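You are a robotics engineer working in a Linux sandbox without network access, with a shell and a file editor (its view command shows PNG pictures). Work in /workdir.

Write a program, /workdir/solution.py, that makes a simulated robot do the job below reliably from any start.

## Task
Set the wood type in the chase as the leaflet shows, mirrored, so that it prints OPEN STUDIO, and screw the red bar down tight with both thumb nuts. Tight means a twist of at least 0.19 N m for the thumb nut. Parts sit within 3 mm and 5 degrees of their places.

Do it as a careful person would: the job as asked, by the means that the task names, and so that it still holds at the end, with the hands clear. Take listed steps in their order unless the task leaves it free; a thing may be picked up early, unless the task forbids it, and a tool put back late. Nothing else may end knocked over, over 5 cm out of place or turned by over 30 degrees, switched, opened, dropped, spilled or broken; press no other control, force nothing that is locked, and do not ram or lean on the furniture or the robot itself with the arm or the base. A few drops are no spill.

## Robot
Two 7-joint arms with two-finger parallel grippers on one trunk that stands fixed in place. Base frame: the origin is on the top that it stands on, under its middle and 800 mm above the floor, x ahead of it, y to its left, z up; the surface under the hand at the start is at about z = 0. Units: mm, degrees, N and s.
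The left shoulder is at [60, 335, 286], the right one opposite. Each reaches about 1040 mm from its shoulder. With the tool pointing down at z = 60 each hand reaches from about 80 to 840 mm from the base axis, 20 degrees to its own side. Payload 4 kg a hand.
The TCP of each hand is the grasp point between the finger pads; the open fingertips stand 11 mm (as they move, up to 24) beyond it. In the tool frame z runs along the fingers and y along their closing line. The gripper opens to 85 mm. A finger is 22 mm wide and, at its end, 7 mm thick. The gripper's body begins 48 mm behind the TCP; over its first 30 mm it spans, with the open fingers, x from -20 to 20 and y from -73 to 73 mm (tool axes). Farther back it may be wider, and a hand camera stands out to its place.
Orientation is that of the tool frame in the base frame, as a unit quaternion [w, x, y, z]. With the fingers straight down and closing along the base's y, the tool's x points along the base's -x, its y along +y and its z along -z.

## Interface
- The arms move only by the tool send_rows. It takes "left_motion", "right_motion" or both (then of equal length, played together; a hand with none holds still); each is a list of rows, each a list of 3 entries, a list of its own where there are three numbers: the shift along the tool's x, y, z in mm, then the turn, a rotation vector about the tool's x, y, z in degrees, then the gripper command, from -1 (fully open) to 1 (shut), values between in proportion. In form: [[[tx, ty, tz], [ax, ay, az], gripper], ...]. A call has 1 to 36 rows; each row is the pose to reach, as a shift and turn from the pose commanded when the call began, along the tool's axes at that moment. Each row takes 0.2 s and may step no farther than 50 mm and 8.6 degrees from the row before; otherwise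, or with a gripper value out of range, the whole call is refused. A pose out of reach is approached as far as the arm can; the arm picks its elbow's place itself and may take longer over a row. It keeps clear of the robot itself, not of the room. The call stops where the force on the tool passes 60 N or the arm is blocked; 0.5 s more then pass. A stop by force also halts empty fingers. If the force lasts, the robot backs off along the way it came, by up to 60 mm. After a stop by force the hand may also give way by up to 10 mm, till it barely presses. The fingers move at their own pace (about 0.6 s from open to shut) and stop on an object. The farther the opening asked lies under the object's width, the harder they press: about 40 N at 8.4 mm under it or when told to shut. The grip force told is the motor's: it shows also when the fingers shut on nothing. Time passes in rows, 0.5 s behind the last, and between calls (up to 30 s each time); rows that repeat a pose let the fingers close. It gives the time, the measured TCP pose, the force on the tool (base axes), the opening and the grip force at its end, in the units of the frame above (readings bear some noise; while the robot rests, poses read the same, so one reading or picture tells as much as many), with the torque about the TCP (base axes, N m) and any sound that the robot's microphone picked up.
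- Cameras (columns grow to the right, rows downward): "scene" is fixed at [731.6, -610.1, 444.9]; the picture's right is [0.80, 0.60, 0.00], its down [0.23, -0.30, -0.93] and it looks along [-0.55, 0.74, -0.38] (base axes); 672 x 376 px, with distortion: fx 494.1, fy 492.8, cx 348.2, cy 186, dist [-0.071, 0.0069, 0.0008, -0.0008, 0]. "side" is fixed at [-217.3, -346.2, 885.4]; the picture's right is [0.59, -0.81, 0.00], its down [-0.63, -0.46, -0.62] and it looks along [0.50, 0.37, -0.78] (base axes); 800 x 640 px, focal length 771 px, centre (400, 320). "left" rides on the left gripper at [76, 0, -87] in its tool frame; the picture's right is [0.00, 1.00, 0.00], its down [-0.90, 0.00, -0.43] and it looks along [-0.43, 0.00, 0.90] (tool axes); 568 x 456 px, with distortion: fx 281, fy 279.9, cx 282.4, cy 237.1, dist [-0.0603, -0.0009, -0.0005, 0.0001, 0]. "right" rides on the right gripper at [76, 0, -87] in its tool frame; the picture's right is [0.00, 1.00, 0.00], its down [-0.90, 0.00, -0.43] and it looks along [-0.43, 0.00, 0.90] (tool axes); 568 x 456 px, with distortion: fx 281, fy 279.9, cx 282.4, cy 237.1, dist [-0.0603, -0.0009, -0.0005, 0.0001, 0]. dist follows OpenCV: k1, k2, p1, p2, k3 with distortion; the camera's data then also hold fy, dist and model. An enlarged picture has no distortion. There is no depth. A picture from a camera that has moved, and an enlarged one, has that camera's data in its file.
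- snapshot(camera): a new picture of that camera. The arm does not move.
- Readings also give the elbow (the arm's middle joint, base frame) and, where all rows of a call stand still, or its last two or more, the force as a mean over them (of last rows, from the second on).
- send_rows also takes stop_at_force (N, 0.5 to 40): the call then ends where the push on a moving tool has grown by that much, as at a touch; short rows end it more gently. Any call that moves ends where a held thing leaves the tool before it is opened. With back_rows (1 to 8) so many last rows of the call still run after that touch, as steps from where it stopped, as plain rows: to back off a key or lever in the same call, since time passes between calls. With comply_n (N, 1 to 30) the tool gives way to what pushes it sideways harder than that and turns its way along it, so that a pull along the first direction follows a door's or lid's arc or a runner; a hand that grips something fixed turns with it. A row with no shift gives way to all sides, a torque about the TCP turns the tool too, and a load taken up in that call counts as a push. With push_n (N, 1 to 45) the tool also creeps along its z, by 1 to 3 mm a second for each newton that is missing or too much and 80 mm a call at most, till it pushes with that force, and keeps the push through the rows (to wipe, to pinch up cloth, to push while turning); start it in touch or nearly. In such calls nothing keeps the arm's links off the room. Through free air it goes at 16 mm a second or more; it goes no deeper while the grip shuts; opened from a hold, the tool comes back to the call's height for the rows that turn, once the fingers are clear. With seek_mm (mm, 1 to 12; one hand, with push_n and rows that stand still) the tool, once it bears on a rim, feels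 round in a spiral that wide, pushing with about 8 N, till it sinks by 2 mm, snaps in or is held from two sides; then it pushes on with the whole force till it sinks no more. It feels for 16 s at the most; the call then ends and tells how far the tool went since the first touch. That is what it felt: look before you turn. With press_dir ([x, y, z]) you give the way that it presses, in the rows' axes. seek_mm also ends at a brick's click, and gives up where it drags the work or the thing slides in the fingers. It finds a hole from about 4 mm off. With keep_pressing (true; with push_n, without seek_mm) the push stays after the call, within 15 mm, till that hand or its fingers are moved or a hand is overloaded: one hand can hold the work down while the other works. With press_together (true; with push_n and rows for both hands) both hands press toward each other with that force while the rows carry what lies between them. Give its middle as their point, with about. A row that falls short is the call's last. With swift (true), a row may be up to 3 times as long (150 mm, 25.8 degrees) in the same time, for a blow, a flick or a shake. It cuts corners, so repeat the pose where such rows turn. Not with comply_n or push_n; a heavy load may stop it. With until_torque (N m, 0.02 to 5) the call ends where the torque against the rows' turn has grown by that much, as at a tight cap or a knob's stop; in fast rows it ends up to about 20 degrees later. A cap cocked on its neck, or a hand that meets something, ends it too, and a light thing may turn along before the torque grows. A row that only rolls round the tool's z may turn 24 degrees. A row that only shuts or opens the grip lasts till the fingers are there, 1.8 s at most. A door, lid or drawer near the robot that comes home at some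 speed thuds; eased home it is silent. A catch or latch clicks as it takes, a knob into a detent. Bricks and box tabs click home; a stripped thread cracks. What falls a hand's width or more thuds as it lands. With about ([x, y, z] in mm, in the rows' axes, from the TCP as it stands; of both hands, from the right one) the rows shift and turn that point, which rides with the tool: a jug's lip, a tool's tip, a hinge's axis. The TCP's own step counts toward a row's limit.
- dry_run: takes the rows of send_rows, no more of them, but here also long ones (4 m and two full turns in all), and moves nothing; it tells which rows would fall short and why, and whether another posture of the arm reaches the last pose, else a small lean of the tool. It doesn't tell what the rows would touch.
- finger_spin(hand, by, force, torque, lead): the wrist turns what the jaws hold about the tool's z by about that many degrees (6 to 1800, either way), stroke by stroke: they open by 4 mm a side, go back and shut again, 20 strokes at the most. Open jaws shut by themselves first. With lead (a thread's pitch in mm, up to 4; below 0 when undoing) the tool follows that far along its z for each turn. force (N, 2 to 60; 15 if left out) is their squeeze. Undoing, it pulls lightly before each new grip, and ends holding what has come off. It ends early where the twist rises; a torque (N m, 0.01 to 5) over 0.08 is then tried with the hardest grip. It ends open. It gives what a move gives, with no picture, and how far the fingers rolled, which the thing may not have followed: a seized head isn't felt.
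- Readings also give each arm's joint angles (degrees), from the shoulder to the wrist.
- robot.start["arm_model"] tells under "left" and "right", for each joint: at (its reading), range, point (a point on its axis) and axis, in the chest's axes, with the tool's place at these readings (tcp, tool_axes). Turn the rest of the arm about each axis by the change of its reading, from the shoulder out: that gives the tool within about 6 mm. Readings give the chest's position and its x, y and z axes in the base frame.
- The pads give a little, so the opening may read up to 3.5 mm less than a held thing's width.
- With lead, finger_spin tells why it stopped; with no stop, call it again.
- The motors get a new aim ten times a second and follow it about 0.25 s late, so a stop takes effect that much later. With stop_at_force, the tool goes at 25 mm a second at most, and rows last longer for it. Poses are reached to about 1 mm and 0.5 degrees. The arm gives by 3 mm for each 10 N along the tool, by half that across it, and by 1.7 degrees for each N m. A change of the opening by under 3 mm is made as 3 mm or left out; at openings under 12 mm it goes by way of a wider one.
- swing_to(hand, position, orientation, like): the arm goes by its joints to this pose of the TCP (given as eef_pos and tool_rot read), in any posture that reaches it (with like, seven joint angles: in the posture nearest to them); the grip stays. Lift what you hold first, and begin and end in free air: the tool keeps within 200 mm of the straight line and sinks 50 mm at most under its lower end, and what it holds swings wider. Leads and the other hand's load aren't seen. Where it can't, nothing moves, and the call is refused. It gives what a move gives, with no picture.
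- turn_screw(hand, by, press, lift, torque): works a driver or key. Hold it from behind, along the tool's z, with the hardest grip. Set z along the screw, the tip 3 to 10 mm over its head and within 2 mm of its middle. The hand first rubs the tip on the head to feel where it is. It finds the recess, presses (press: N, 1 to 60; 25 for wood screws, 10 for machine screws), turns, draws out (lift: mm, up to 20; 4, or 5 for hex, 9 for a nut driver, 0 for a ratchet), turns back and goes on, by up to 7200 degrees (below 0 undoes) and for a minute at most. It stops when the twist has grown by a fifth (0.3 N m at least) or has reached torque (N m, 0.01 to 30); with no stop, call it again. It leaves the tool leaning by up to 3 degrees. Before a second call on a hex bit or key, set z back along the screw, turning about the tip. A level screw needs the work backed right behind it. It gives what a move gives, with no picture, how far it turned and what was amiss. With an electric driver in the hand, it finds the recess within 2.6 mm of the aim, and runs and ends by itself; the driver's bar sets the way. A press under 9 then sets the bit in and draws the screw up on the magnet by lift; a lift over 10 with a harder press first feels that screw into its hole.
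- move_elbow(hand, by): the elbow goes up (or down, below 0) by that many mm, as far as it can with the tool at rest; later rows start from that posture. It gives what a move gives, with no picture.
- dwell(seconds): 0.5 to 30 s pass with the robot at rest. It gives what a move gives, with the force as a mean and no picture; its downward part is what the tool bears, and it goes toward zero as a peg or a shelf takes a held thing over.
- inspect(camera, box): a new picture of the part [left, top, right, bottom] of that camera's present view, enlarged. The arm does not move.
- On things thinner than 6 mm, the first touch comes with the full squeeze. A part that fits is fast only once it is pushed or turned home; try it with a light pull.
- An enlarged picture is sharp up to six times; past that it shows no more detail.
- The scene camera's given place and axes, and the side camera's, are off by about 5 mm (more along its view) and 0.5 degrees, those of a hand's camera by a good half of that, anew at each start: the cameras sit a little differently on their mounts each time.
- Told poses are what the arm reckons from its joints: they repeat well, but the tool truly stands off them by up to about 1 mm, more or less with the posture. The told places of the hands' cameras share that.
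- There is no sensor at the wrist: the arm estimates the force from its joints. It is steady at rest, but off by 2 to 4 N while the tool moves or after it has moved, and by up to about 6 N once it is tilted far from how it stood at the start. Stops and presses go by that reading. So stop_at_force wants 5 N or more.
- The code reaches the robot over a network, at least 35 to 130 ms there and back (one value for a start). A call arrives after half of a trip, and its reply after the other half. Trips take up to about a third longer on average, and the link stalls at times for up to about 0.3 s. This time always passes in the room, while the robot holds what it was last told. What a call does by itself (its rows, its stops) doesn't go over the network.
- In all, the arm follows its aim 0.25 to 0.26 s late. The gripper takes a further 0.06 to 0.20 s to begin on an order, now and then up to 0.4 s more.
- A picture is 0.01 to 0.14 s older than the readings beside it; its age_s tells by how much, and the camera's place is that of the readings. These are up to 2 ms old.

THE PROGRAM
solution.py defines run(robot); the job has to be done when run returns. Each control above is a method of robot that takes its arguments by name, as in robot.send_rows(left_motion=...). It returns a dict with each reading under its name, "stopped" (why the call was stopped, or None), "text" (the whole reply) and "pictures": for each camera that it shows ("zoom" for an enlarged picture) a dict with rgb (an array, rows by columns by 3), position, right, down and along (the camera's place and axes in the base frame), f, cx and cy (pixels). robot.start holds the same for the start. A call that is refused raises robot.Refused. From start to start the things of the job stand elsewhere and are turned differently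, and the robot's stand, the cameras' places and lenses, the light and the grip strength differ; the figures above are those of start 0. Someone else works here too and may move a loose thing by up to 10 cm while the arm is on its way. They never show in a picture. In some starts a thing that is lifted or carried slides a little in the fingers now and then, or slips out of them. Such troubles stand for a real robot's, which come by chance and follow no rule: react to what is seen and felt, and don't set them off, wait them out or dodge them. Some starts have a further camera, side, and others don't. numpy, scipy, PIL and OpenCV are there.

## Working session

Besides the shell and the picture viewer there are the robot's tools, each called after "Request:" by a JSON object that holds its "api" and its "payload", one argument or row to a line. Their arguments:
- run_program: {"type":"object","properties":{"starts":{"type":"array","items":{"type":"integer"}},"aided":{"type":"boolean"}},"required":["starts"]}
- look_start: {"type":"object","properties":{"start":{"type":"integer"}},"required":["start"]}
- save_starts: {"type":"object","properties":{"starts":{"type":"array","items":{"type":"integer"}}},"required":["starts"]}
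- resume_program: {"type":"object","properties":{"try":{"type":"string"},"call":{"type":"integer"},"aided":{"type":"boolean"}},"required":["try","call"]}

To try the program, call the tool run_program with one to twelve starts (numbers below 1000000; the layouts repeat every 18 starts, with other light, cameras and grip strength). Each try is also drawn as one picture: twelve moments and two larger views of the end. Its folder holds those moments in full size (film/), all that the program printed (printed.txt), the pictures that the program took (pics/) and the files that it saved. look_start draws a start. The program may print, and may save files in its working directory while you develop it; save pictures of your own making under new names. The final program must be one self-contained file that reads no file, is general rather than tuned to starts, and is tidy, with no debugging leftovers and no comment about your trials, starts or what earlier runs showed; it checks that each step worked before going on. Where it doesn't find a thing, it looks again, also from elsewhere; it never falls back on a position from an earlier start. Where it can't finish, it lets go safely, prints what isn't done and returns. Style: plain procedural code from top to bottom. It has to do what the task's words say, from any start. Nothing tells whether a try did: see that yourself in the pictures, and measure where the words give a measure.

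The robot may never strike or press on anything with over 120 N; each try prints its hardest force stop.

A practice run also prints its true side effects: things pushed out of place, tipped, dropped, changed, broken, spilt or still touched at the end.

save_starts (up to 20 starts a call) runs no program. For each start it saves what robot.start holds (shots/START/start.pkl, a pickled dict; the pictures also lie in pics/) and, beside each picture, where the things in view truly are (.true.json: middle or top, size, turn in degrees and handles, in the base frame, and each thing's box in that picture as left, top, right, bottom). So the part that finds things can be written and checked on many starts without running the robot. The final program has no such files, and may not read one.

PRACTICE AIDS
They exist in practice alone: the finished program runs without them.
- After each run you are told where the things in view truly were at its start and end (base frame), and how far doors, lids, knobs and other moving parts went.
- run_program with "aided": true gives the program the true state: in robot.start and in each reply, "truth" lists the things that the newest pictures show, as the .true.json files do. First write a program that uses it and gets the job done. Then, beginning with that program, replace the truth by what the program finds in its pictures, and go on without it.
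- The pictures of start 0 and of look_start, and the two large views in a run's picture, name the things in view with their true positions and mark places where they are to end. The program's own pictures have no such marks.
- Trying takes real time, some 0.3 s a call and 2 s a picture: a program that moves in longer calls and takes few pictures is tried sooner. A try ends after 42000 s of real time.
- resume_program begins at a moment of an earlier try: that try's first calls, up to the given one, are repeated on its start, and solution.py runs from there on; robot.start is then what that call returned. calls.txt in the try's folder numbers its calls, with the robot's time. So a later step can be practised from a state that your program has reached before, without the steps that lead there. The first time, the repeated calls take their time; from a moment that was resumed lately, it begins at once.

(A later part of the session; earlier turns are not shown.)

Request:
{"api": "run_program", "payload": {
  "starts": [33,34,35,38,40,50]
}}

```text
start 33: the program ran to its end; ended at 639 s after 437 calls; force stops 0; side effects: none; picture: runs/018_start33/film.png
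truly, at the start (base frame, mm): blank spacer middle [354.0, 3.0, 17.0], turned 145.0 degrees; letter o block middle [171.0, 376.0, 21.0], turned 20.0 degrees; letter p block middle [268.0, 15.0, 21.0], turned 138.0 degrees; letter e block middle [202.0, 280.0, 21.0], turned 108.0 degrees; letter n block middle [413.0, -111.0, 21.0], turned -28.0 degrees; blank spacer middle [141.0, -153.0, 14.0], turned 115.0 degrees; letter s block middle [125.0, 15.0, 12.0], turned -121.0 degrees; letter t block middle [299.0, 363.0, 21.0], turned 109.0 degrees; letter u block middle [349.0, -119.0, 21.0], turned 59.0 degrees; letter d block middle [219.0, -61.0, 21.0], turned -59.0 degrees; letter i block middle [421.0, 496.0, 12.0], turned -142.0 degrees; letter o block middle [228.0, 443.0, 21.0], turned 10.0 degrees; spacing strip middle [385.0, 150.0, 17.0], turned -90.0 degrees; red foot bar middle [367.0, 362.0, 14.0], turned -90.0 degrees; thumb nut middle [304.0, 514.0, 7.0], turned -16.0 degrees; thumb nut middle [362.0, -56.0, 16.0], turned 104.0 degrees
truly, at the end (base frame, mm): blank spacer middle [302.0, 76.0, 20.0], turned 90.0 degrees; letter o block middle [302.0, 104.0, 24.0], turned -90.0 degrees; letter p block middle [302.0, 137.0, 24.0], turned -90.0 degrees; letter e block middle [302.0, 167.0, 24.0], turned -90.0 degrees; letter n block middle [302.0, 196.0, 24.0], turned -90.0 degrees; blank spacer middle [302.0, 224.0, 20.0], turned 90.0 degrees; letter s block middle [125.0, 15.0, 12.0], turned -121.0 degrees; letter t block middle [275.0, 319.0, 21.0], turned 109.0 degrees; letter u block middle [349.0, -119.0, 21.0], turned 59.0 degrees; letter d block middle [219.0, -61.0, 21.0], turned -59.0 degrees; letter i block middle [421.0, 496.0, 12.0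], turned -142.0 degrees; letter o block middle [228.0, 443.0, 21.0], turned 10.0 degrees; spacing strip middle [274.0, 150.0, 20.0], turned -90.0 degrees; red foot bar middle [367.0, 362.0, 14.0], turned -90.0 degrees; thumb nut middle [304.0, 514.0, 7.0], turned -16.0 degrees; thumb nut middle [362.0, -56.0, 16.0], turned 104.0 degrees
] 29.0
[520 #102]    gripped 13.0 12.8 [0.0, 0.0, 1.2]
[524 #103]    load [0.88 0.75] [-0.74  0.95  0.01 -0.   -0.01 -0.16]
[524 #103]    chase [ 0.06 -0.02 -1.03 -0.11]
[534 #103]    landing strip [-0.3  -0.32  0.1 ] [-1.2, 0.3, 1.4]
[538 #103] strip step 2 [253.98 150.52  20.14]
[542 #105]    chase [-0.01  0.04 -0.45  0.15]
[542 #105]    misfit [-19.93   0.77  -0.  ] 0.06
[555 #105]    pushed strip [ 1. -0.  0.] 19.93 2.7 [-6.0, 0.1, 1.0]
[558 #105] strip step 3 [273.62 151.47  20.  ]
[562 #107]    chase [ 0.55 -0.02 -1.29  0.14]
[562 #107]    recheck strip 0.91 True [ 0.59  0.62  0.76  4.32 -0.07 -0.07]
[562 #107]    misfit [0.61 0.18 0.76] 4.33
[562 #107] strip step 4 [274.78 150.91  20.76]
[568 #109]    chase [ 0.01 -0.15 -1.23 -0.04]
[568 #109]    misfit [0.67 0.59 0.7 ] 5.41
[568 #109] strip step 5 [274.84 151.15  20.7 ]
[573 #111]    chase [ 0.11  0.07 -1.47 -0.08]
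[573 #111]    misfit [0.74 0.35 1.38] 5.59
[573 #111] strip step 6 [275.02 150.95  21.38]
[578 #113]    chase [-0.06  0.01 -1.56  0.01]
[578 #113]    misfit [0.77 0.18 1.33] 5.89
[578 #113] strip step 7 [274.99 150.8   21.33]
[584 #115]    chase [ 0.01  0.15 -1.46 -0.01]
[584 #115]    misfit [0.81 0.22 1.59] 6.0
[584 #115] strip step 8 [275.04 150.99  21.59]
[589 #117]    chase [ 0.09 -0.1  -1.55  0.02]
[589 #117]    misfit [0.66 0.15 1.07] 6.27
[589 #117] strip step 9 [274.98 150.83  21.07]
[594 #119]    chase [-0.18  0.08 -1.47  0.01]
[594 #119]    misfit [0.73 0.05 1.27] 6.39
[594 #119] strip step 10 [274.87 150.81  21.27]
[600 #121]    chase [ 0.1   0.15 -1.22 -0.07]
[600 #121]    misfit [ 0.67 -0.2   0.72] 6.7
[600 #121] strip step 11 [274.91 150.69  20.72]
[605 #123]    chase [-0.09 -0.24 -1.09  0.05]
[605 #123]    misfit [ 0.72 -0.17  0.57] 7.02
[605 #123] strip step 12 [274.86 150.49  20.57]
[610 #125]    chase [ 0.06  0.1  -1.54 -0.  ]
[610 #125]    misfit [ 0.56 -0.69  0.6 ] 7.26
[610 #125] strip step 13 [274.77 150.08  20.6 ]
[616 #127]    chase [-0.02  0.25 -1.39 -0.03]
[616 #127]    misfit [ 0.61 -0.81  0.6 ] 7.27
[616 #127] strip step 14 [274.79 150.19  20.6 ]
[621 #129]    chase [-0.05  0.1  -1.39  0.02]
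[621 #129]    misfit [ 0.61 -0.84  0.41] 7.56
[621 #129] strip step 15 [274.75 150.27  20.41]
[626 #131]    chase [ 0.09 -0.05 -1.55  0.03]
[626 #131]    misfit [ 0.51 -1.18  0.17] 7.77
[626 #131] strip step 16 [274.74 149.89  20.17]
[631 #133]    chase [-0.06  0.19 -1.24  0.02]
[631 #133]    misfit [ 0.55 -1.19 -0.18] 8.01
Not done: strip, S, T, O, I, D, U, bar, nut, nut

start 34: the program ran to its end; ended at 939 s after 675 calls; force stops 0; side effects: none; picture: runs/018_start34/film.png
truly, at the start (base frame, mm): blank spacer middle [265.0, -284.0, 17.0], turned -60.0 degrees; letter o block middle [197.0, 210.0, 21.0], turned -90.0 degrees; letter p block middle [281.0, -146.0, 21.0], turned -90.0 degrees; letter e block middle [165.0, 156.0, 21.0], turned 117.0 degrees; letter n block middle [365.0, -210.0, 21.0], turned -90.0 degrees; blank spacer middle [193.0, -317.0, 15.0], turned -8.0 degrees; letter s block middle [239.0, -388.0, 12.0], turned -125.0 degrees; letter t block middle [281.0, 210.0, 21.0], turned -90.0 degrees; letter u block middle [398.0, -148.0, 21.0], turned -114.0 degrees; letter d block middle [46.0, -161.0, 12.0], turned 49.0 degrees; letter i block middle [281.0, 146.0, 21.0], turned -90.0 degrees; letter o block middle [247.0, 286.0, 21.0], turned 121.0 degrees; spacing strip middle [385.0, 0.0, 17.0], turned -90.0 degrees; red foot bar middle [367.0, 212.0, 14.0], turned -90.0 degrees; thumb nut middle [408.0, 367.0, 7.0], turned -175.0 degrees; thumb nut middle [379.0, -305.0, 16.0], turned 60.0 degrees
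truly, at the end (base frame, mm): blank spacer middle [302.0, -74.0, 20.0], turned -90.0 degrees; letter o block middle [302.0, -46.0, 24.0], turned -90.0 degrees; letter p block middle [302.0, -12.0, 24.0], turned -90.0 degrees; letter e block middle [302.0, 16.0, 24.0], turned -90.0 degrees; letter n block middle [302.0, 46.0, 24.0], turned -90.0 degrees; blank spacer middle [302.0, 74.0, 20.0], turned 90.0 degrees; letter s block middle [239.0, -388.0, 12.0], turned -125.0 degrees; letter t block middle [281.0, 210.0, 21.0], turned -90.0 degrees; letter u block middle [349.0, -259.0, 21.0], turned -135.0 degrees; letter d block middle [46.0, -161.0, 12.0], turned 49.0 degrees; letter i block middle [281.0, 146.0, 21.0], turned -90.0 degrees; letter o block middle [247.0, 286.0, 21.0], turned 121.0 degrees; spacing strip middle [359.0, -1.0, 15.0], turned -91.0 degrees; red foot bar middle [310.0, -162.0, 14.0], turned 0.0 degrees; thumb nut middle [408.0, 367.0, 7.0], turned -175.0 degrees; thumb nut middle [379.0, -305.0, 16.0], turned 60.0 degrees
#174]    chase [-0.09  0.24  0.48  0.04]
[834 #174]   send left stopped in row 7 (left hand): the force on the tool changed by as much as w [] F [0.5, 0.7, -1.6] off 12.2 0.3
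[834 #174]    landing O [ 0.01 -0.52 12.15] [0.5, 0.7, -1.6]
[837 #175]    load [0.8  0.72] [ 0.59 -0.01 -0.11  0.    0.06  0.02]
[837 #175]    chase [-0.05  0.07  0.12  0.16]
[847 #175]    landing O [ 0.22 -0.08 -0.45] [0.6, 0.7, -0.1]
[851 #175] O step 5 [301.36 -43.3   23.55]
[855 #177]    chase [ 0.97 -0.58  0.05 -0.4 ]
[855 #177] strip step 6 [359.09   1.47  17.3 ]
[858 #179]    recheck strip 0.9 True [ 0.05 -2.1  -0.55  2.94 -0.09  0.75]
[858 #179]    recognise strip as strip 0.9 0.9 [0. 0. 0. 0. 0. 0.] 88
[858 #179] strip step 7 [359.44   1.45  15.16]
[866 #181]    recognise strip as strip 0.88 0.88 [0. 0. 0. 0. 0. 0.] 88
[866 #181] strip step 8 [359.48   1.41  15.64]
[873 #183]    recognise strip as strip 0.88 0.88 [0. 0. 0. 0. 0. 0.] 88
[873 #183] strip step 9 [359.48   1.36  16.29]
[880 #185]    recognise strip as strip 0.89 0.87 [-0.05  0.21 -0.1   1.48  0.    0.04] 90
[880 #185] strip step 10 [359.63   1.54  15.83]
[887 #187]    recognise strip as strip 0.9 0.88 [ 0.01  0.12 -0.05  0.66 -0.01 -0.09] 90
[887 #187] strip step 11 [359.63   1.35  15.97]
[894 #189]    recognise strip as strip 0.89 0.88 [-0.02  0.17 -0.12  1.47  0.    0.03] 90
[894 #189] strip step 12 [359.65   1.57  15.86]
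[901 #191]    recognise strip as strip 0.89 0.89 [0. 0. 0. 0. 0. 0.] 89
[901 #191] strip step 13 [359.55   1.39  15.8 ]
[908 #193]    recognise strip as strip 0.9 0.88 [-0.84  0.52 -0.38  4.63  0.03 -0.09] 94
[908 #193] strip step 14 [359.83   1.65  15.08]
[915 #195]    recheck strip 0.89 True [ -0.37   0.97  -0.15  -0.05 179.84   6.7 ]
[915 #195]    recognise strip as strip 0.89 0.89 [0. 0. 0. 0. 0. 0.] 90
[915 #195] strip step 15 [359.61   1.27  16.04]
[922 #197]    recognise strip as strip 0.88 0.88 [0. 0. 0. 0. 0. 0.] 88
[926 #199]    chase [-0.02  0.01  0.41  0.05]
[926 #199]    recheck I 0.49 False [-0.12 -0.3  -0.   -0.   -0.   -0.74]
[926 #199] strip step 16 [359.48   1.33  15.56]
[929 #201]    recheck O 0.86 True [-0.85  0.5   1.97  0.33  0.72  0.07]
[929 #201]    recheck P 0.87 True [-0.36  0.47  1.91 -0.06 -0.23 -0.18]
[929 #201]    recognise strip as strip 0.88 0.86 [-0.23  0.26 -0.08  1.21 -0.    0.05] 90
[933 #203]    chase [-0.25 -0.29 -0.2  -0.09]
[933 #203]    recheck strip 0.94 True [  0.27   1.12  -0.16   0.08 179.96   2.45]
Not done: strip, S, T, O, I, D, U, bar, nut, nut

start 35: the program ran to its end; ended at 1057 s after 689 calls; force stops 0; side effects: none; picture: runs/018_start35/film.png
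truly, at the start (base frame, mm): blank spacer middle [342.0, -192.0, 17.0], turned -119.0 degrees; letter o block middle [172.0, 300.0, 21.0], turned 27.0 degrees; letter p block middle [305.0, -74.0, 21.0], turned -169.0 degrees; letter e block middle [197.0, 246.0, 21.0], turned -90.0 degrees; letter n block middle [406.0, -198.0, 21.0], turned -153.0 degrees; blank spacer middle [225.0, -206.0, 17.0], turned -134.0 degrees; letter s block middle [130.0, -83.0, 12.0], turned 97.0 degrees; letter t block middle [301.0, 424.0, 17.0], turned 180.0 degrees; letter u block middle [197.0, -30.0, 21.0], turned -101.0 degrees; letter d block middle [53.0, -103.0, 12.0], turned 7.0 degrees; letter i block middle [290.0, 306.0, 21.0], turned 147.0 degrees; letter o block middle [157.0, 383.0, 21.0], turned 12.0 degrees; spacing strip middle [385.0, 100.0, 17.0], turned -90.0 degrees; red foot bar middle [367.0, 312.0, 14.0], turned -90.0 degrees; thumb nut middle [275.0, 240.0, 16.0], turned 66.0 degrees; thumb nut middle [423.0, -43.0, 11.0], turned -94.0 degrees
truly, at the end (base frame, mm): blank spacer middle [303.0, 174.0, 20.0], turned -90.0 degrees; letter o block middle [303.0, 56.0, 24.0], turned 90.0 degrees; letter p block middle [303.0, 89.0, 24.0], turned -90.0 degrees; letter e block middle [303.0, 117.0, 24.0], turned -90.0 degrees; letter n block middle [303.0, 147.0, 24.0], turned -90.0 degrees; blank spacer middle [303.0, 27.0, 20.0], turned -90.0 degrees; letter s block middle [248.0, 30.0, 24.0], turned 90.0 degrees; letter t block middle [248.0, 59.0, 24.0], turned -91.0 degrees; letter u block middle [197.0, -30.0, 21.0], turned -101.0 degrees; letter d block middle [53.0, -103.0, 12.0], turned 7.0 degrees; letter i block middle [248.0, 144.0, 24.0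], turned 89.0 degrees; letter o block middle [248.0, 168.0, 24.0], turned -90.0 degrees; spacing strip middle [276.0, 101.0, 20.0], turned -90.0 degrees; red foot bar middle [367.0, 312.0, 14.0], turned -90.0 degrees; thumb nut middle [275.0, 240.0, 16.0], turned 66.0 degrees; thumb nut middle [423.0, -43.0, 11.0], turned -94.0 degrees
.9 0.9 [ 0.   -0.01  0.29  0.    0.    0.07] 0
[875 #183]    plan I final 1.4 2
[886 #184]    reach I right 0.92 [-0.68  0.95] 58.0
[899 #184]    gripped 42.0 42.3 [0.0, 0.9, 0.0]
[903 #185]    load [0.81 0.73] [ 1.41  0.43 -0.01 -0.   -0.03  0.02]
[903 #185]    chase [-0.65  1.66  0.01  0.19]
[913 #185]    landing I [ 0.56 -0.16 -0.92] [0.5, 0.2, -1.0]
[917 #185] I step 2 [248.12 145.64  23.63]
[930 #187]    chase [ 0.11 -0.7  -0.21 -0.11]
[930 #187]    misfit [-0.48 -0.63  0.  ] 0.82
[930 #187] D step 1 [  53.2  -102.76   11.5 ]
[942 #189]    recognise D as D 0.83 0.81 [ 0.49 -0.12  0.48  0.    0.    0.4 ] 0
[942 #189] D step 2 [  52.5  -102.65   11.5 ]
[949 #191]    recognise D as D 0.81 0.8 [ 0.29 -0.09  0.45  0.    0.    0.15] 0
[949 #191] D step 3 [  52.68 -102.71   11.5 ]
[956 #193]    recognise D as D 0.82 0.81 [ 0.33 -0.08  0.34 -0.    0.    0.26] 0
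[956 #193] D step 4 [  52.7  -102.69   11.5 ]
[964 #195]    recognise D as D 0.83 0.83 [0. 0. 0. 0. 0. 0.] 0
[964 #195] D step 5 [  52.65 -102.75   11.5 ]
[971 #197]    recognise D as D 0.82 0.82 [0. 0. 0. 0. 0. 0.] 0
[971 #197] D step 6 [  52.34 -102.57   11.5 ]
[979 #199]    recognise D as D 0.82 0.82 [0. 0. 0. 0. 0. 0.] 0
[979 #199] D step 7 [  52.48 -102.56   11.5 ]
[986 #201]    recognise D as D 0.82 0.82 [ 0.22 -0.04  0.24 -0.    0.    0.26] 0
[986 #201] D step 8 [  52.48 -102.55   11.5 ]
[992 #203]    recognise D as D 0.82 0.81 [ 0.14 -0.06  0.16 -0.    0.    0.13] 0
[992 #203] D step 9 [  52.5  -102.54   11.5 ]
[999 #205]    recognise D as D 0.83 0.82 [ 0.39 -0.19  0.38 -0.    0.    0.8 ] 0
[999 #205] D step 10 [  52.25 -102.45   11.5 ]
[1006 #207]    recognise D as D 0.82 0.81 [ 0.33 -0.06  0.29 -0.    0.    0.28] 0
[1006 #207] D step 11 [  52.41 -102.59   11.5 ]
[1013 #209]    recognise D as D 0.83 0.82 [ 0.2  -0.05  0.23 -0.    0.    0.17] 0
[1013 #209] D step 12 [  52.65 -102.65   11.5 ]
[1020 #211]    recognise D as D 0.82 0.82 [0. 0. 0. 0. 0. 0.] 0
[1020 #211] D step 13 [  52.65 -102.48   11.5 ]
[1027 #213]    recognise D as D 0.82 0.82 [ 0.49 -0.14  0.51 -0.    0.    0.33] 0
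[1027 #213] D step 14 [  52.38 -102.66   11.5 ]
[1034 #215]    recognise D as D 0.81 0.81 [ 0.07 -0.04  0.08 -0.    0.    0.04] 0
[1034 #215] D step 15 [  52.34 -102.47   11.5 ]
[1041 #217]    recognise D as D 0.83 0.81 [ 0.39 -0.12  0.38  0.    0.    0.47] 0
[1041 #217] D step 16 [  52.52 -102.71   11.5 ]
[1048 #219]    recognise D as D 0.81 0.81 [ 0.53 -0.12  0.54 -0.    0.    0.56] 0
Not done: D, U, bar, nut, nut

start 38: the program ran to its end; ended at 894 s after 631 calls; force stops 0; side effects: none; picture: runs/018_start38/film.png
truly, at the start (base frame, mm): blank spacer middle [311.0, -178.0, 17.0], turned -2.0 degrees; letter o block middle [211.0, 226.0, 21.0], turned 167.0 degrees; letter p block middle [331.0, -96.0, 21.0], turned -90.0 degrees; letter e block middle [283.0, 196.0, 21.0], turned 178.0 degrees; letter n block middle [430.0, -109.0, 21.0], turned 64.0 degrees; blank spacer middle [147.0, -264.0, 8.0], turned -79.0 degrees; letter s block middle [243.0, -133.0, 21.0], turned 141.0 degrees; letter t block middle [484.0, 303.0, 12.0], turned 178.0 degrees; letter u block middle [411.0, -246.0, 21.0], turned 33.0 degrees; letter d block middle [88.0, -87.0, 12.0], turned 69.0 degrees; letter i block middle [354.0, 174.0, 21.0], turned 89.0 degrees; letter o block middle [271.0, 345.0, 21.0], turned -117.0 degrees; spacing strip middle [435.0, 50.0, 17.0], turned -90.0 degrees; red foot bar middle [417.0, 262.0, 14.0], turned -90.0 degrees; thumb nut middle [352.0, 265.0, 16.0], turned -76.0 degrees; thumb nut middle [315.0, -252.0, 16.0], turned 79.0 degrees
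truly, at the end (base frame, mm): blank spacer middle [356.0, -24.0, 20.0], turned -89.0 degrees; letter o block middle [355.0, 5.0, 24.0], turned 91.0 degrees; letter p block middle [355.0, 39.0, 24.0], turned -89.0 degrees; letter e block middle [355.0, 67.0, 24.0], turned -89.0 degrees; letter n block middle [354.0, 97.0, 24.0], turned 91.0 degrees; blank spacer middle [354.0, 124.0, 20.0], turned -89.0 degrees; letter s block middle [301.0, -19.0, 24.0], turned 91.0 degrees; letter t block middle [484.0, 303.0, 12.0], turned 178.0 degrees; letter u block middle [411.0, -246.0, 21.0], turned 33.0 degrees; letter d block middle [88.0, -87.0, 12.0], turned 69.0 degrees; letter i block middle [332.0, 201.0, 21.0], turned 90.0 degrees; letter o block middle [271.0, 345.0, 21.0], turned -117.0 degrees; spacing strip middle [327.0, 50.0, 20.0], turned -89.0 degrees; red foot bar middle [331.0, -100.0, 14.0], turned 0.0 degrees; thumb nut middle [352.0, 265.0, 16.0], turned -76.0 degrees; thumb nut middle [315.0, -252.0, 16.0], turned 79.0 degrees
.83 0.75] [ 0.28  0.7   0.02 -0.    0.07  0.32]
[759 #164]    landing I [0.4  0.61 1.86] [1.2, -0.4, 3.4]
[762 #164] spacer step 8 [352.45 125.17  20.8 ]
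[765 #166]    chase [-0.01 -0.24  0.48  0.06]
[765 #166]    misfit [0.26 1.23 0.87] 9.57
[776 #168]    recheck O 0.87 True [ 0.24  2.4  -1.96  0.    0.   -0.28]
[776 #168]    recheck I 0.62 False [ 0.58  0.59 -0.    0.    0.   -0.69]
[776 #168]    recheck bar 0.91 True [-0.35 -1.   -2.44  1.46 -0.01  0.08]
[776 #168]    recognise bar as bar 0.94 0.91 [-0.02  0.07  1.18  0.    0.   -0.06] 0
[776 #168]    plan bar staged 0.0 4
[778 #169]    reach bar left 0.91 [-0.41  0.87] 62.0
[791 #169]    gripped 46.0 45.9 [0.1, -0.3, 0.8]
[796 #170]    load [0.92 0.84] [ 0.07  0.44 -0.27  0.    0.12 -0.06]
[806 #170]   send left stopped in row 9 (left hand): the force on the tool changed by as much as w [] F [0.9, -0.2, 1.2] off 12.9 0.3
[806 #170]    landing bar [ 0.67  0.66 12.84] [0.9, -0.2, 1.2]
[811 #171]    load [0.9  0.82] [ 0.55 -0.05 -0.23 -0.    0.06  0.03]
[820 #171]    landing bar [ 0.42 -0.09  0.06] [0.8, 0.4, -0.4]
[822 #171] spacer step 9 [352.58 124.96  20.87]
[826 #173]    chase [1.12 0.64 0.48 0.02]
[826 #173]    recheck I 0.75 True [ 0.64 -0.75 -1.83  0.19  0.23 -0.04]
[826 #173]    misfit [0.14 1.25 1.35] 9.28
[830 #175]    chase [ 0.25  0.66  0.99 -0.12]
[830 #175] spacer step 10 [353.52 126.28  19.48]
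[833 #177]    chase [-0.   -0.27  0.84 -0.08]
[833 #177]    misfit [-0.1   0.99  0.99] 8.64
[833 #177] spacer step 11 [353.83 125.61  20.99]
[844 #179]    chase [-0.13 -0.27  0.51  0.07]
[844 #179]    misfit [-0.01  1.1   0.71] 8.59
[847 #181]    chase [0.15 0.52 1.03 0.02]
[847 #181] spacer step 12 [353.77 126.2   19.3 ]
[850 #183]    chase [ 0.05 -0.02  0.78  0.09]
[850 #183]    misfit [-0.08  1.56 -1.74] 8.11
[854 #185]    chase [-0.08  0.04  0.97 -0.07]
[854 #185] spacer step 13 [353.58 126.38  18.96]
[857 #187]    chase [-0.15 -0.07  0.72  0.01]
[857 #187]    misfit [ 0.13  1.8  -2.03] 8.09
[861 #189]    chase [0.31 0.1  1.06 0.04]
[861 #189] spacer step 14 [353.8  126.62  18.64]
[864 #191]    chase [-0.18 -0.22  0.77 -0.05]
[864 #191]    misfit [ 0.01  1.83 -2.21] 8.0
[864 #191] spacer step 15 [353.76 126.62  17.79]
[874 #193]    chase [-0.17  0.    0.63  0.01]
[874 #193]    misfit [ 0.5   1.89 -2.33] 7.82
[874 #193] spacer step 16 [354.06 126.69  17.67]
[884 #195]    chase [ 0.12 -0.01  0.65 -0.02]
[884 #195]    misfit [ 0.06  1.9  -2.27] 7.76
Not done: spacer, S, T, O, I, D, U, bar, nut, nut

start 40: the program ran to its end; ended at 1828 s after 1017 calls; force stops 0; side effects: none; picture: runs/018_start40/film.png
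truly, at the start (base frame, mm): blank spacer middle [350.0, -251.0, 17.0], turned -89.0 degrees; letter o block middle [209.0, 150.0, 21.0], turned 44.0 degrees; letter p block middle [411.0, -212.0, 21.0], turned -153.0 degrees; letter e block middle [305.0, 224.0, 21.0], turned -94.0 degrees; letter n block middle [475.0, -288.0, 18.0], turned 4.0 degrees; blank spacer middle [194.0, -344.0, 14.0], turned 131.0 degrees; letter s block middle [298.0, -427.0, 12.0], turned -153.0 degrees; letter t block middle [490.0, 213.0, 14.0], turned -9.0 degrees; letter u block middle [407.0, -321.0, 21.0], turned -112.0 degrees; letter d block middle [201.0, -210.0, 20.0], turned -69.0 degrees; letter i block middle [321.0, 179.0, 21.0], turned 89.0 degrees; letter o block middle [215.0, 239.0, 21.0], turned 11.0 degrees; spacing strip middle [435.0, -50.0, 17.0], turned -90.0 degrees; red foot bar middle [417.0, 162.0, 14.0], turned -90.0 degrees; thumb nut middle [320.0, 336.0, 7.0], turned -145.0 degrees; thumb nut middle [333.0, -312.0, 16.0], turned 138.0 degrees
truly, at the end (base frame, mm): blank spacer middle [351.0, -123.0, 20.0], turned -90.0 degrees; letter o block middle [351.0, -95.0, 24.0], turned 90.0 degrees; letter p block middle [351.0, -63.0, 24.0], turned -90.0 degrees; letter e block middle [351.0, -33.0, 24.0], turned -90.0 degrees; letter n block middle [351.0, -3.0, 24.0], turned 90.0 degrees; blank spacer middle [351.0, 24.0, 20.0], turned 90.0 degrees; letter s block middle [296.0, -120.0, 24.0], turned -90.0 degrees; letter t block middle [296.0, -91.0, 24.0], turned -90.0 degrees; letter u block middle [296.0, -61.0, 24.0], turned -90.0 degrees; letter d block middle [296.0, -28.0, 24.0], turned -90.0 degrees; letter i block middle [296.0, -5.0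, 24.0], turned 90.0 degrees; letter o block middle [296.0, 19.0, 24.0], turned 90.0 degrees; spacing strip middle [324.0, -49.0, 20.0], turned -90.0 degrees; red foot bar middle [251.0, -49.0, 16.0], turned -90.0 degrees; thumb nut middle [239.0, -93.0, 27.0], turned -170.0 degrees; thumb nut middle [240.0, -5.0, 27.0], turned 156.0 degrees
 -0.56 -0.01]
[1562 #229]   send right stopped in row 5 (right hand): the force on the tool changed by as much as  [] F [-2.4, 0.5, 1.7] off 0.6 0.3
[1562 #229]    landing nut [ 0.44  0.19 -0.41] [-2.4, 0.5, 1.7]
[1626 #229]    spin None 1010.0 None 3.1
[1630 #229]   send right  ["right hand out of reach, approached as far as the arm can: row 5 (row 5: the arm would meet the robot's body; short by 0.0 mm and 9.0 degrees)"] F [-1.2, 0.1, 0.0] off 1.6 39.8
[1630 #229] nut step 3 [239.34  -4.13  31.68]
[1631 #229]   no route right [ 240.4    -3.3    99.9    14.75 -179.39    0.18] [ 420.   -570.    300.    127.28  127.28    0.  ] [ 108.6   47.3   75.7  118.9  -54.4   60.9 -175.6]
[1632 #229]   send right  ["right hand out of reach, approached as far as the arm can: row 1 (row 1: the arm would meet the robot's body; short by 40.0 mm and 0.0 degrees)"] F [-1.2, 0.1, 0.0] off 200.1 0.0
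[1656 #231]    chase [ 0.82 -1.2  -0.55  0.11]
[1656 #231]    misfit [0.42 0.19 4.2 ] 0.25
[1658 #232]    reach nut right 0.77 [0.  0.3] 36
[1734 #232]    spin None 1000.0 None 1.5
[1739 #232]   send right  ["right hand out of reach, approached as far as the arm can: row 10 (row 10: the arm would meet the robot's body; short by 0.0 mm and 8.0 degrees)"] F [-1.5, 1.2, 1.2] off 0.8 8.0
[1739 #232] nut step 4 [239.97  -5.09  30.2 ]
[1740 #232]   no route right [ 240.1    -5.     97.     13.49 -179.26   -0.54] [ 420.   -570.    300.    127.28  127.28    0.  ] [ 108.3   47.4   75.5  119.5  -55.3   60.6 -175.1]
[1740 #232]   send right  ["right hand out of reach, approached as far as the arm can: row 1 (row 1: the arm would meet the robot's body; short by 39.0 mm and 0.0 degrees)"] F [-1.9, 0.6, 0.6] off 202.2 0.1
[1764 #234]    chase [-0.4  -0.06 -0.51  0.13]
[1764 #234]    misfit [0.55 0.08 1.15] 0.47
[1767 #235]    reach nut right 0.77 [-0.52  0.11] 36
[1795 #235]    spin the twist at the wrist rose to the torque asked for 175.0 None 0.5
[1802 #235] nut step 5 [239.07  -5.6   28.15]
[1805 #237]    chase [-0.17 -0.02 -0.51  0.18]
[1805 #237]    misfit [0.56 0.11 0.46] 0.12
[1805 #237] spacer step 3 [ 351.21 -124.6    20.  ]
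[1810 #239]    chase [ 0.09  0.49  0.01 -0.13]
[1810 #239] spacer step 4 [351.86  24.2   20.  ]
[1814 #241]    chase [-0.13  0.18 -0.36 -0.05]
[1814 #241] U step 3 [295.45 -60.46  25.12]
[1818 #243]    chase [ 0.24 -0.14 -0.56  0.04]
[1818 #243] bar step 3 [250.52 -49.18  16.5 ]
[1822 #245]    chase [-0.26  0.05 -0.45  0.06]
The type is set and both nuts are tight.

start 50: the program ran to its end; ended at 671 s after 419 calls; force stops 0; side effects: none; picture: runs/018_start50/film.png
truly, at the start (base frame, mm): blank spacer middle [431.0, -245.0, 17.0], turned -25.0 degrees; letter o block middle [247.0, 260.0, 21.0], turned -90.0 degrees; letter p block middle [331.0, -96.0, 21.0], turned -90.0 degrees; letter e block middle [247.0, 196.0, 21.0], turned -90.0 degrees; letter n block middle [333.0, -154.0, 21.0], turned 167.0 degrees; blank spacer middle [252.0, -320.0, 8.0], turned 75.0 degrees; letter s block middle [125.0, -151.0, 12.0], turned 98.0 degrees; letter t block middle [362.0, 377.0, 17.0], turned 179.0 degrees; letter u block middle [461.0, -86.0, 21.0], turned -61.0 degrees; letter d block middle [195.0, -98.0, 18.0], turned -146.0 degrees; letter i block middle [331.0, 196.0, 21.0], turned -90.0 degrees; letter o block middle [225.0, 352.0, 21.0], turned 76.0 degrees; spacing strip middle [435.0, 50.0, 17.0], turned -90.0 degrees; red foot bar middle [417.0, 262.0, 14.0], turned -90.0 degrees; thumb nut middle [340.0, 242.0, 16.0], turned -123.0 degrees; thumb nut middle [429.0, -185.0, 16.0], turned -52.0 degrees
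truly, at the end (base frame, mm): blank spacer middle [352.0, -24.0, 20.0], turned -90.0 degrees; letter o block middle [352.0, 5.0, 24.0], turned -90.0 degrees; letter p block middle [352.0, 38.0, 24.0], turned -90.0 degrees; letter e block middle [352.0, 67.0, 24.0], turned -90.0 degrees; letter n block middle [352.0, 97.0, 24.0], turned 90.0 degrees; blank spacer middle [352.0, 124.0, 20.0], turned 90.0 degrees; letter s block middle [125.0, -151.0, 12.0], turned 98.0 degrees; letter t block middle [362.0, 377.0, 17.0], turned 179.0 degrees; letter u block middle [461.0, -86.0, 21.0], turned -61.0 degrees; letter d block middle [195.0, -98.0, 18.0], turned -146.0 degrees; letter i block middle [331.0, 196.0, 21.0], turned -90.0 degrees; letter o block middle [225.0, 352.0, 21.0], turned 76.0 degrees; spacing strip middle [324.0, 50.0, 20.0], turned -90.0 degrees; red foot bar middle [417.0, 262.0, 14.0], turned -90.0 degrees; thumb nut middle [340.0, 242.0, 16.0], turned -123.0 degrees; thumb nut middle [429.0, -185.0, 16.0], turned -52.0 degrees
ase [-0.05  0.22 -0.61 -0.03]
[477 #100]    landing strip [-0.1  -0.08  1.26] [0.0, -0.3, 3.0]
[481 #100] strip step 2 [304.25  51.84  20.07]
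[485 #102]    chase [-0.17 -0.24 -0.54  0.08]
[485 #102]    misfit [-21.02  -0.01   0.  ] 0.22
[498 #102]    pushed strip [1. 0. 0.] 21.02 2.03 [-4.8, -0.3, 0.1]
[501 #102] strip step 3 [323.82  51.08  20.  ]
[504 #104]    chase [ 0.21 -0.   -0.19 -0.06]
[504 #104]    misfit [ 0.08 -0.12  0.  ] 0.07
[504 #104] S step 1 [ 124.93 -150.9    11.5 ]
[517 #106]    recognise S as S 0.87 0.87 [0. 0. 0. 0. 0. 0.] 0
[517 #106] S step 2 [ 124.89 -151.31   11.5 ]
[526 #108]    recognise S as S 0.86 0.85 [ -0.03  -0.2   -1.09  -0.    -0.   179.58] 0
[526 #108] S step 3 [ 124.91 -151.26   11.5 ]
[535 #110]    recognise S as S 0.86 0.84 [ 0.01  0.34 -1.29 -0.    0.   -0.24] 0
[535 #110] S step 4 [ 125.   -151.07   11.5 ]
[544 #112]    recognise S as S 0.85 0.84 [ 0.08  0.29 -1.04 -0.   -0.    0.16] 0
[544 #112] S step 5 [ 124.97 -151.05   11.5 ]
[554 #114]    recognise S as S 0.85 0.83 [ 0.04  0.27 -1.06 -0.   -0.   -0.24] 0
[554 #114] S step 6 [ 124.93 -151.14   11.5 ]
[563 #116]    recognise S as S 0.86 0.86 [ -0.01   0.14  -0.82   0.     0.   179.78] 0
[563 #116] S step 7 [ 124.96 -151.07   11.5 ]
[573 #118]    recognise S as S 0.86 0.86 [ -0.03  -0.13  -0.86   0.    -0.   179.95] 0
[573 #118] S step 8 [ 124.72 -151.21   11.5 ]
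[582 #120]    recognise S as S 0.85 0.84 [  0.03   0.25  -1.05  -0.     0.   179.78] 0
[582 #120] S step 9 [ 124.89 -151.28   11.5 ]
[592 #122]    recognise S as S 0.86 0.85 [ 0.01 -0.27 -1.17  0.   -0.   -0.3 ] 0
[592 #122] S step 10 [ 124.86 -151.01   11.5 ]
[601 #124]    recognise S as S 0.86 0.84 [ 0.02 -0.3  -1.21  0.   -0.   -0.06] 0
[601 #124] S step 11 [ 124.94 -151.13   11.5 ]
[611 #126]    recognise S as S 0.86 0.84 [ -0.01  -0.3   -1.23  -0.    -0.   179.7 ] 0
[611 #126] S step 12 [ 124.96 -151.16   11.5 ]
[620 #128]    recognise S as S 0.86 0.86 [0. 0. 0. 0. 0. 0.] 0
[620 #128] S step 13 [ 124.85 -151.25   11.5 ]
[630 #130]    recognise S as S 0.86 0.86 [0. 0. 0. 0. 0. 0.] 0
[630 #130] S step 14 [ 124.84 -151.19   11.5 ]
[640 #132]    recognise S as S 0.85 0.83 [ 0.09 -0.13 -1.22  0.   -0.   -0.15] 0
[640 #132] S step 15 [ 124.44 -151.1    11.5 ]
[650 #134]    recognise S as S 0.85 0.85 [ 0.01  0.01 -0.11  0.21 -0.17  0.03] 0
[650 #134] S step 16 [ 124.54 -151.09    9.78]
[659 #136]    recognise S as S 0.86 0.86 [-0.    0.   -0.01  0.13 -0.12  0.01] 0
Not done: S, T, O, I, D, U, bar, nut, nut
```

```bash
cd /workdir; python3 dev/brief.py 018_start34 018_start38 | grep -v "step [0-9]* \[" | head -90; python3 dev/brief.py 018_start40 018_start33 018_start35 018_start50 | grep -v "step [0-9]* \[" | cut -c1-130 | head -70
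```

```text
== runs/018_start34 37 steps [933 #203]  
#0 no route right [ 390.8 -434.1 349.9 0.18 -180. -0. ] [ 420. -570. 300. 127.28 127.28 0. ] [ 50. 11.4 81.9 95.1 -11.3 83.3 -146.8]
#72 plan spacer staged 2.4 3
#110 send right row 4 (right hand): the held thing left the tool; the commanded [] F [-0.1, -0.2, -0.4] off 1.1 0.0
#110 SLIPPED strip [385.43 0.23 62.31]
#110 strip step 2 None
#142 found strip 0.74 [360.61 -0.74 20.59] 12
#146 plan U staged 0.0 4
#152 plan bar staged 0.0 4
#164 send left row 5 (left hand): the force on the tool changed by as much as w [] F [2.4, 0.4, 0.5] off 17.6 0.1
#165 send left row 6 (left hand): the force on the tool changed by as much as w [] F [0.4, 0.6, 0.0] off 17.3 0.3
#167 send left row 6 (left hand): the force on the tool changed by as much as w [] F [0.0, -0.9, 1.4] off 17.5 0.2
#172 send left row 7 (left hand): the force on the tool changed by as much as w [] F [0.2, 0.8, 1.7] off 13.6 0.1
#173 send left row 7 (left hand): the force on the tool changed by as much as w [] F [0.9, 0.5, 1.6] off 13.1 0.3
#174 send left row 7 (left hand): the force on the tool changed by as much as w [] F [0.5, 0.7, -1.6] off 12.2 0.3
Not done: strip, S, T, O, I, D, U, bar, nut, nut
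== runs/018_start38 35 steps [884 #195]  
#72 gripped 22.0 0.0 [0.3, 1.4, -1.2]
#74 recognise spacer as spacer 0.41 0.41 [0. 0. 0. 0. 0. 0.] 1
#74 spacer step 3 None
#102 found spacer 0.86 [ 120.89 -194.39 8.65] 0
#112 load [0.64 0.73] [-0.6 -0. 2.87 0. 0.2 -0.08]
#138 pushed strip [1. 0. 0.] 20.23 2.59 [-6.0, 1.2, 1.1]
#146 pushed S [1. 0. 0.] 1.99 2.39 [-6.0, -1.0, 3.6]
#148 pushed S [1. 0.01 0. ] 6.79 1.93 [-3.1, 1.8, 1.9]
#152 plan I staged 0.0 7
#162 plan I staged 0.0 8
#168 plan bar staged 0.0 4
#170 send left row 9 (left hand): the force on the tool changed by as much as w [] F [0.9, -0.2, 1.2] off 12.9 0.3
Not done: spacer, S, T, O, I, D, U, bar, nut, nut
== runs/018_start40 54 steps [1822 #245] 
#74 plan spacer staged 2.4 1
#106 pushed strip [ 1. -0. 0.] 20.02 2.37 [-4.8, 0.4, 2.2]
#116 plan T staged 0.0 1
#120 plan T staged 0.0 8
#124 plan T staged 3.5 2
#126 load [0.45 0.82] [ 1.01 -0.39 3.17 -0. 0.08 -0.11]
#144 pushed I [0. 1. 0.] 1.21 2.82 [1.2, -4.8, -0.7]
#154 load [0.66 0.79] [ 0.13 0.63 3.16 0. -3.85 0.15]
#171 send right row 5 (right hand): the held thing left the tool; the commanded [] F [-1.9, 1.0, 0.9] off 58.1 0.9
#171 SLIPPED nut [ 266.72 -188.52 74.37]
#175 spin None 850.0 None 2.5
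#178 spin None 860.0 None 2.5
#181 spin the twist at the wrist rose to the torque asked for 475.0 None 1.0
#193 nut step 1 None
#225 found nut 0.81 [ 294.6 -239.88 14.98] 0
#229 send right row 5 (right hand): the force on the tool changed by as much as [] F [-2.4, 0.5, 1.7] off 0.6 0.3
#229 spin None 1010.0 None 3.1
#229 send right ["right hand out of reach, approached as far as the arm can: row 5 (row 5: the arm would meet the robot's body; sh
#229 no route right [ 240.4 -3.3 99.9 14.75 -179.39 0.18] [ 420. -570. 300. 127.28 127.28 0. ] [ 108.6 47.3 75.7 118.9 -54.4 60.9 
#229 send right ["right hand out of reach, approached as far as the arm can: row 1 (row 1: the arm would meet the robot's body; sh
#232 spin None 1000.0 None 1.5
#232 send right ["right hand out of reach, approached as far as the arm can: row 10 (row 10: the arm would meet the robot's body; 
#232 no route right [ 240.1 -5. 97. 13.49 -179.26 -0.54] [ 420. -570. 300. 127.28 127.28 0. ] [ 108.3 47.4 75.5 119.5 -55.3 60.6 -
#232 send right ["right hand out of reach, approached as far as the arm can: row 1 (row 1: the arm would meet the robot's body; sh
#235 spin the twist at the wrist rose to the torque asked for 175.0 None 0.5
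The type is set and both nuts are tight.
== runs/018_start33 30 steps [631 #133]  
#65 plan O staged 2.4 1
#73 pushed O [-0. -1. -0.] 1.21 2.9 [0.9, 4.4, 1.8]
#91 load [0.51 0.71] [ 1.03 -0.87 2.9 -0. 0.11 0.08]
#105 pushed strip [ 1. -0. 0.] 19.93 2.7 [-6.0, 0.1, 1.0]
Not done: strip, S, T, O, I, D, U, bar, nut, nut
== runs/018_start35 46 steps [1048 #219] 
#61 reach spacer right 0.15 [-3.58 -5.16] 58.0
#63 recognise spacer as spacer 0.54 0.05 [-11.06 -17.92 16.06 56.71 -47.38 -36.27] 72
#75 spacer step 1 None
#107 found spacer 0.88 [ 350.88 -128.91 16.74] 0
#117 load [0.58 0.7 ] [-2.45 0.99 -0.29 -0. -0.11 -0.08]
#137 pushed strip [1. 0. 0.] 20.04 2.26 [-3.8, 0.2, 0.7]
#139 pushed strip [1. 0. 0.] 4.54 2.14 [-5.5, -2.7, -1.7]
#147 T step 1 None
#163 found T 0.79 [300.95 424.65 16.94] 17
#171 plan O staged 3.5 1
#179 pushed O [0. 1. 0.] 1.0 1.89 [0.5, -5.9, -0.1]
Not done: D, U, bar, nut, nut
== runs/018_start50 32 steps [659 #136]  
#102 pushed strip [1. 0. 0.] 21.02 2.03 [-4.8, -0.3, 0.1]
Not done: S, T, O, I, D, U, bar, nut, nut
```

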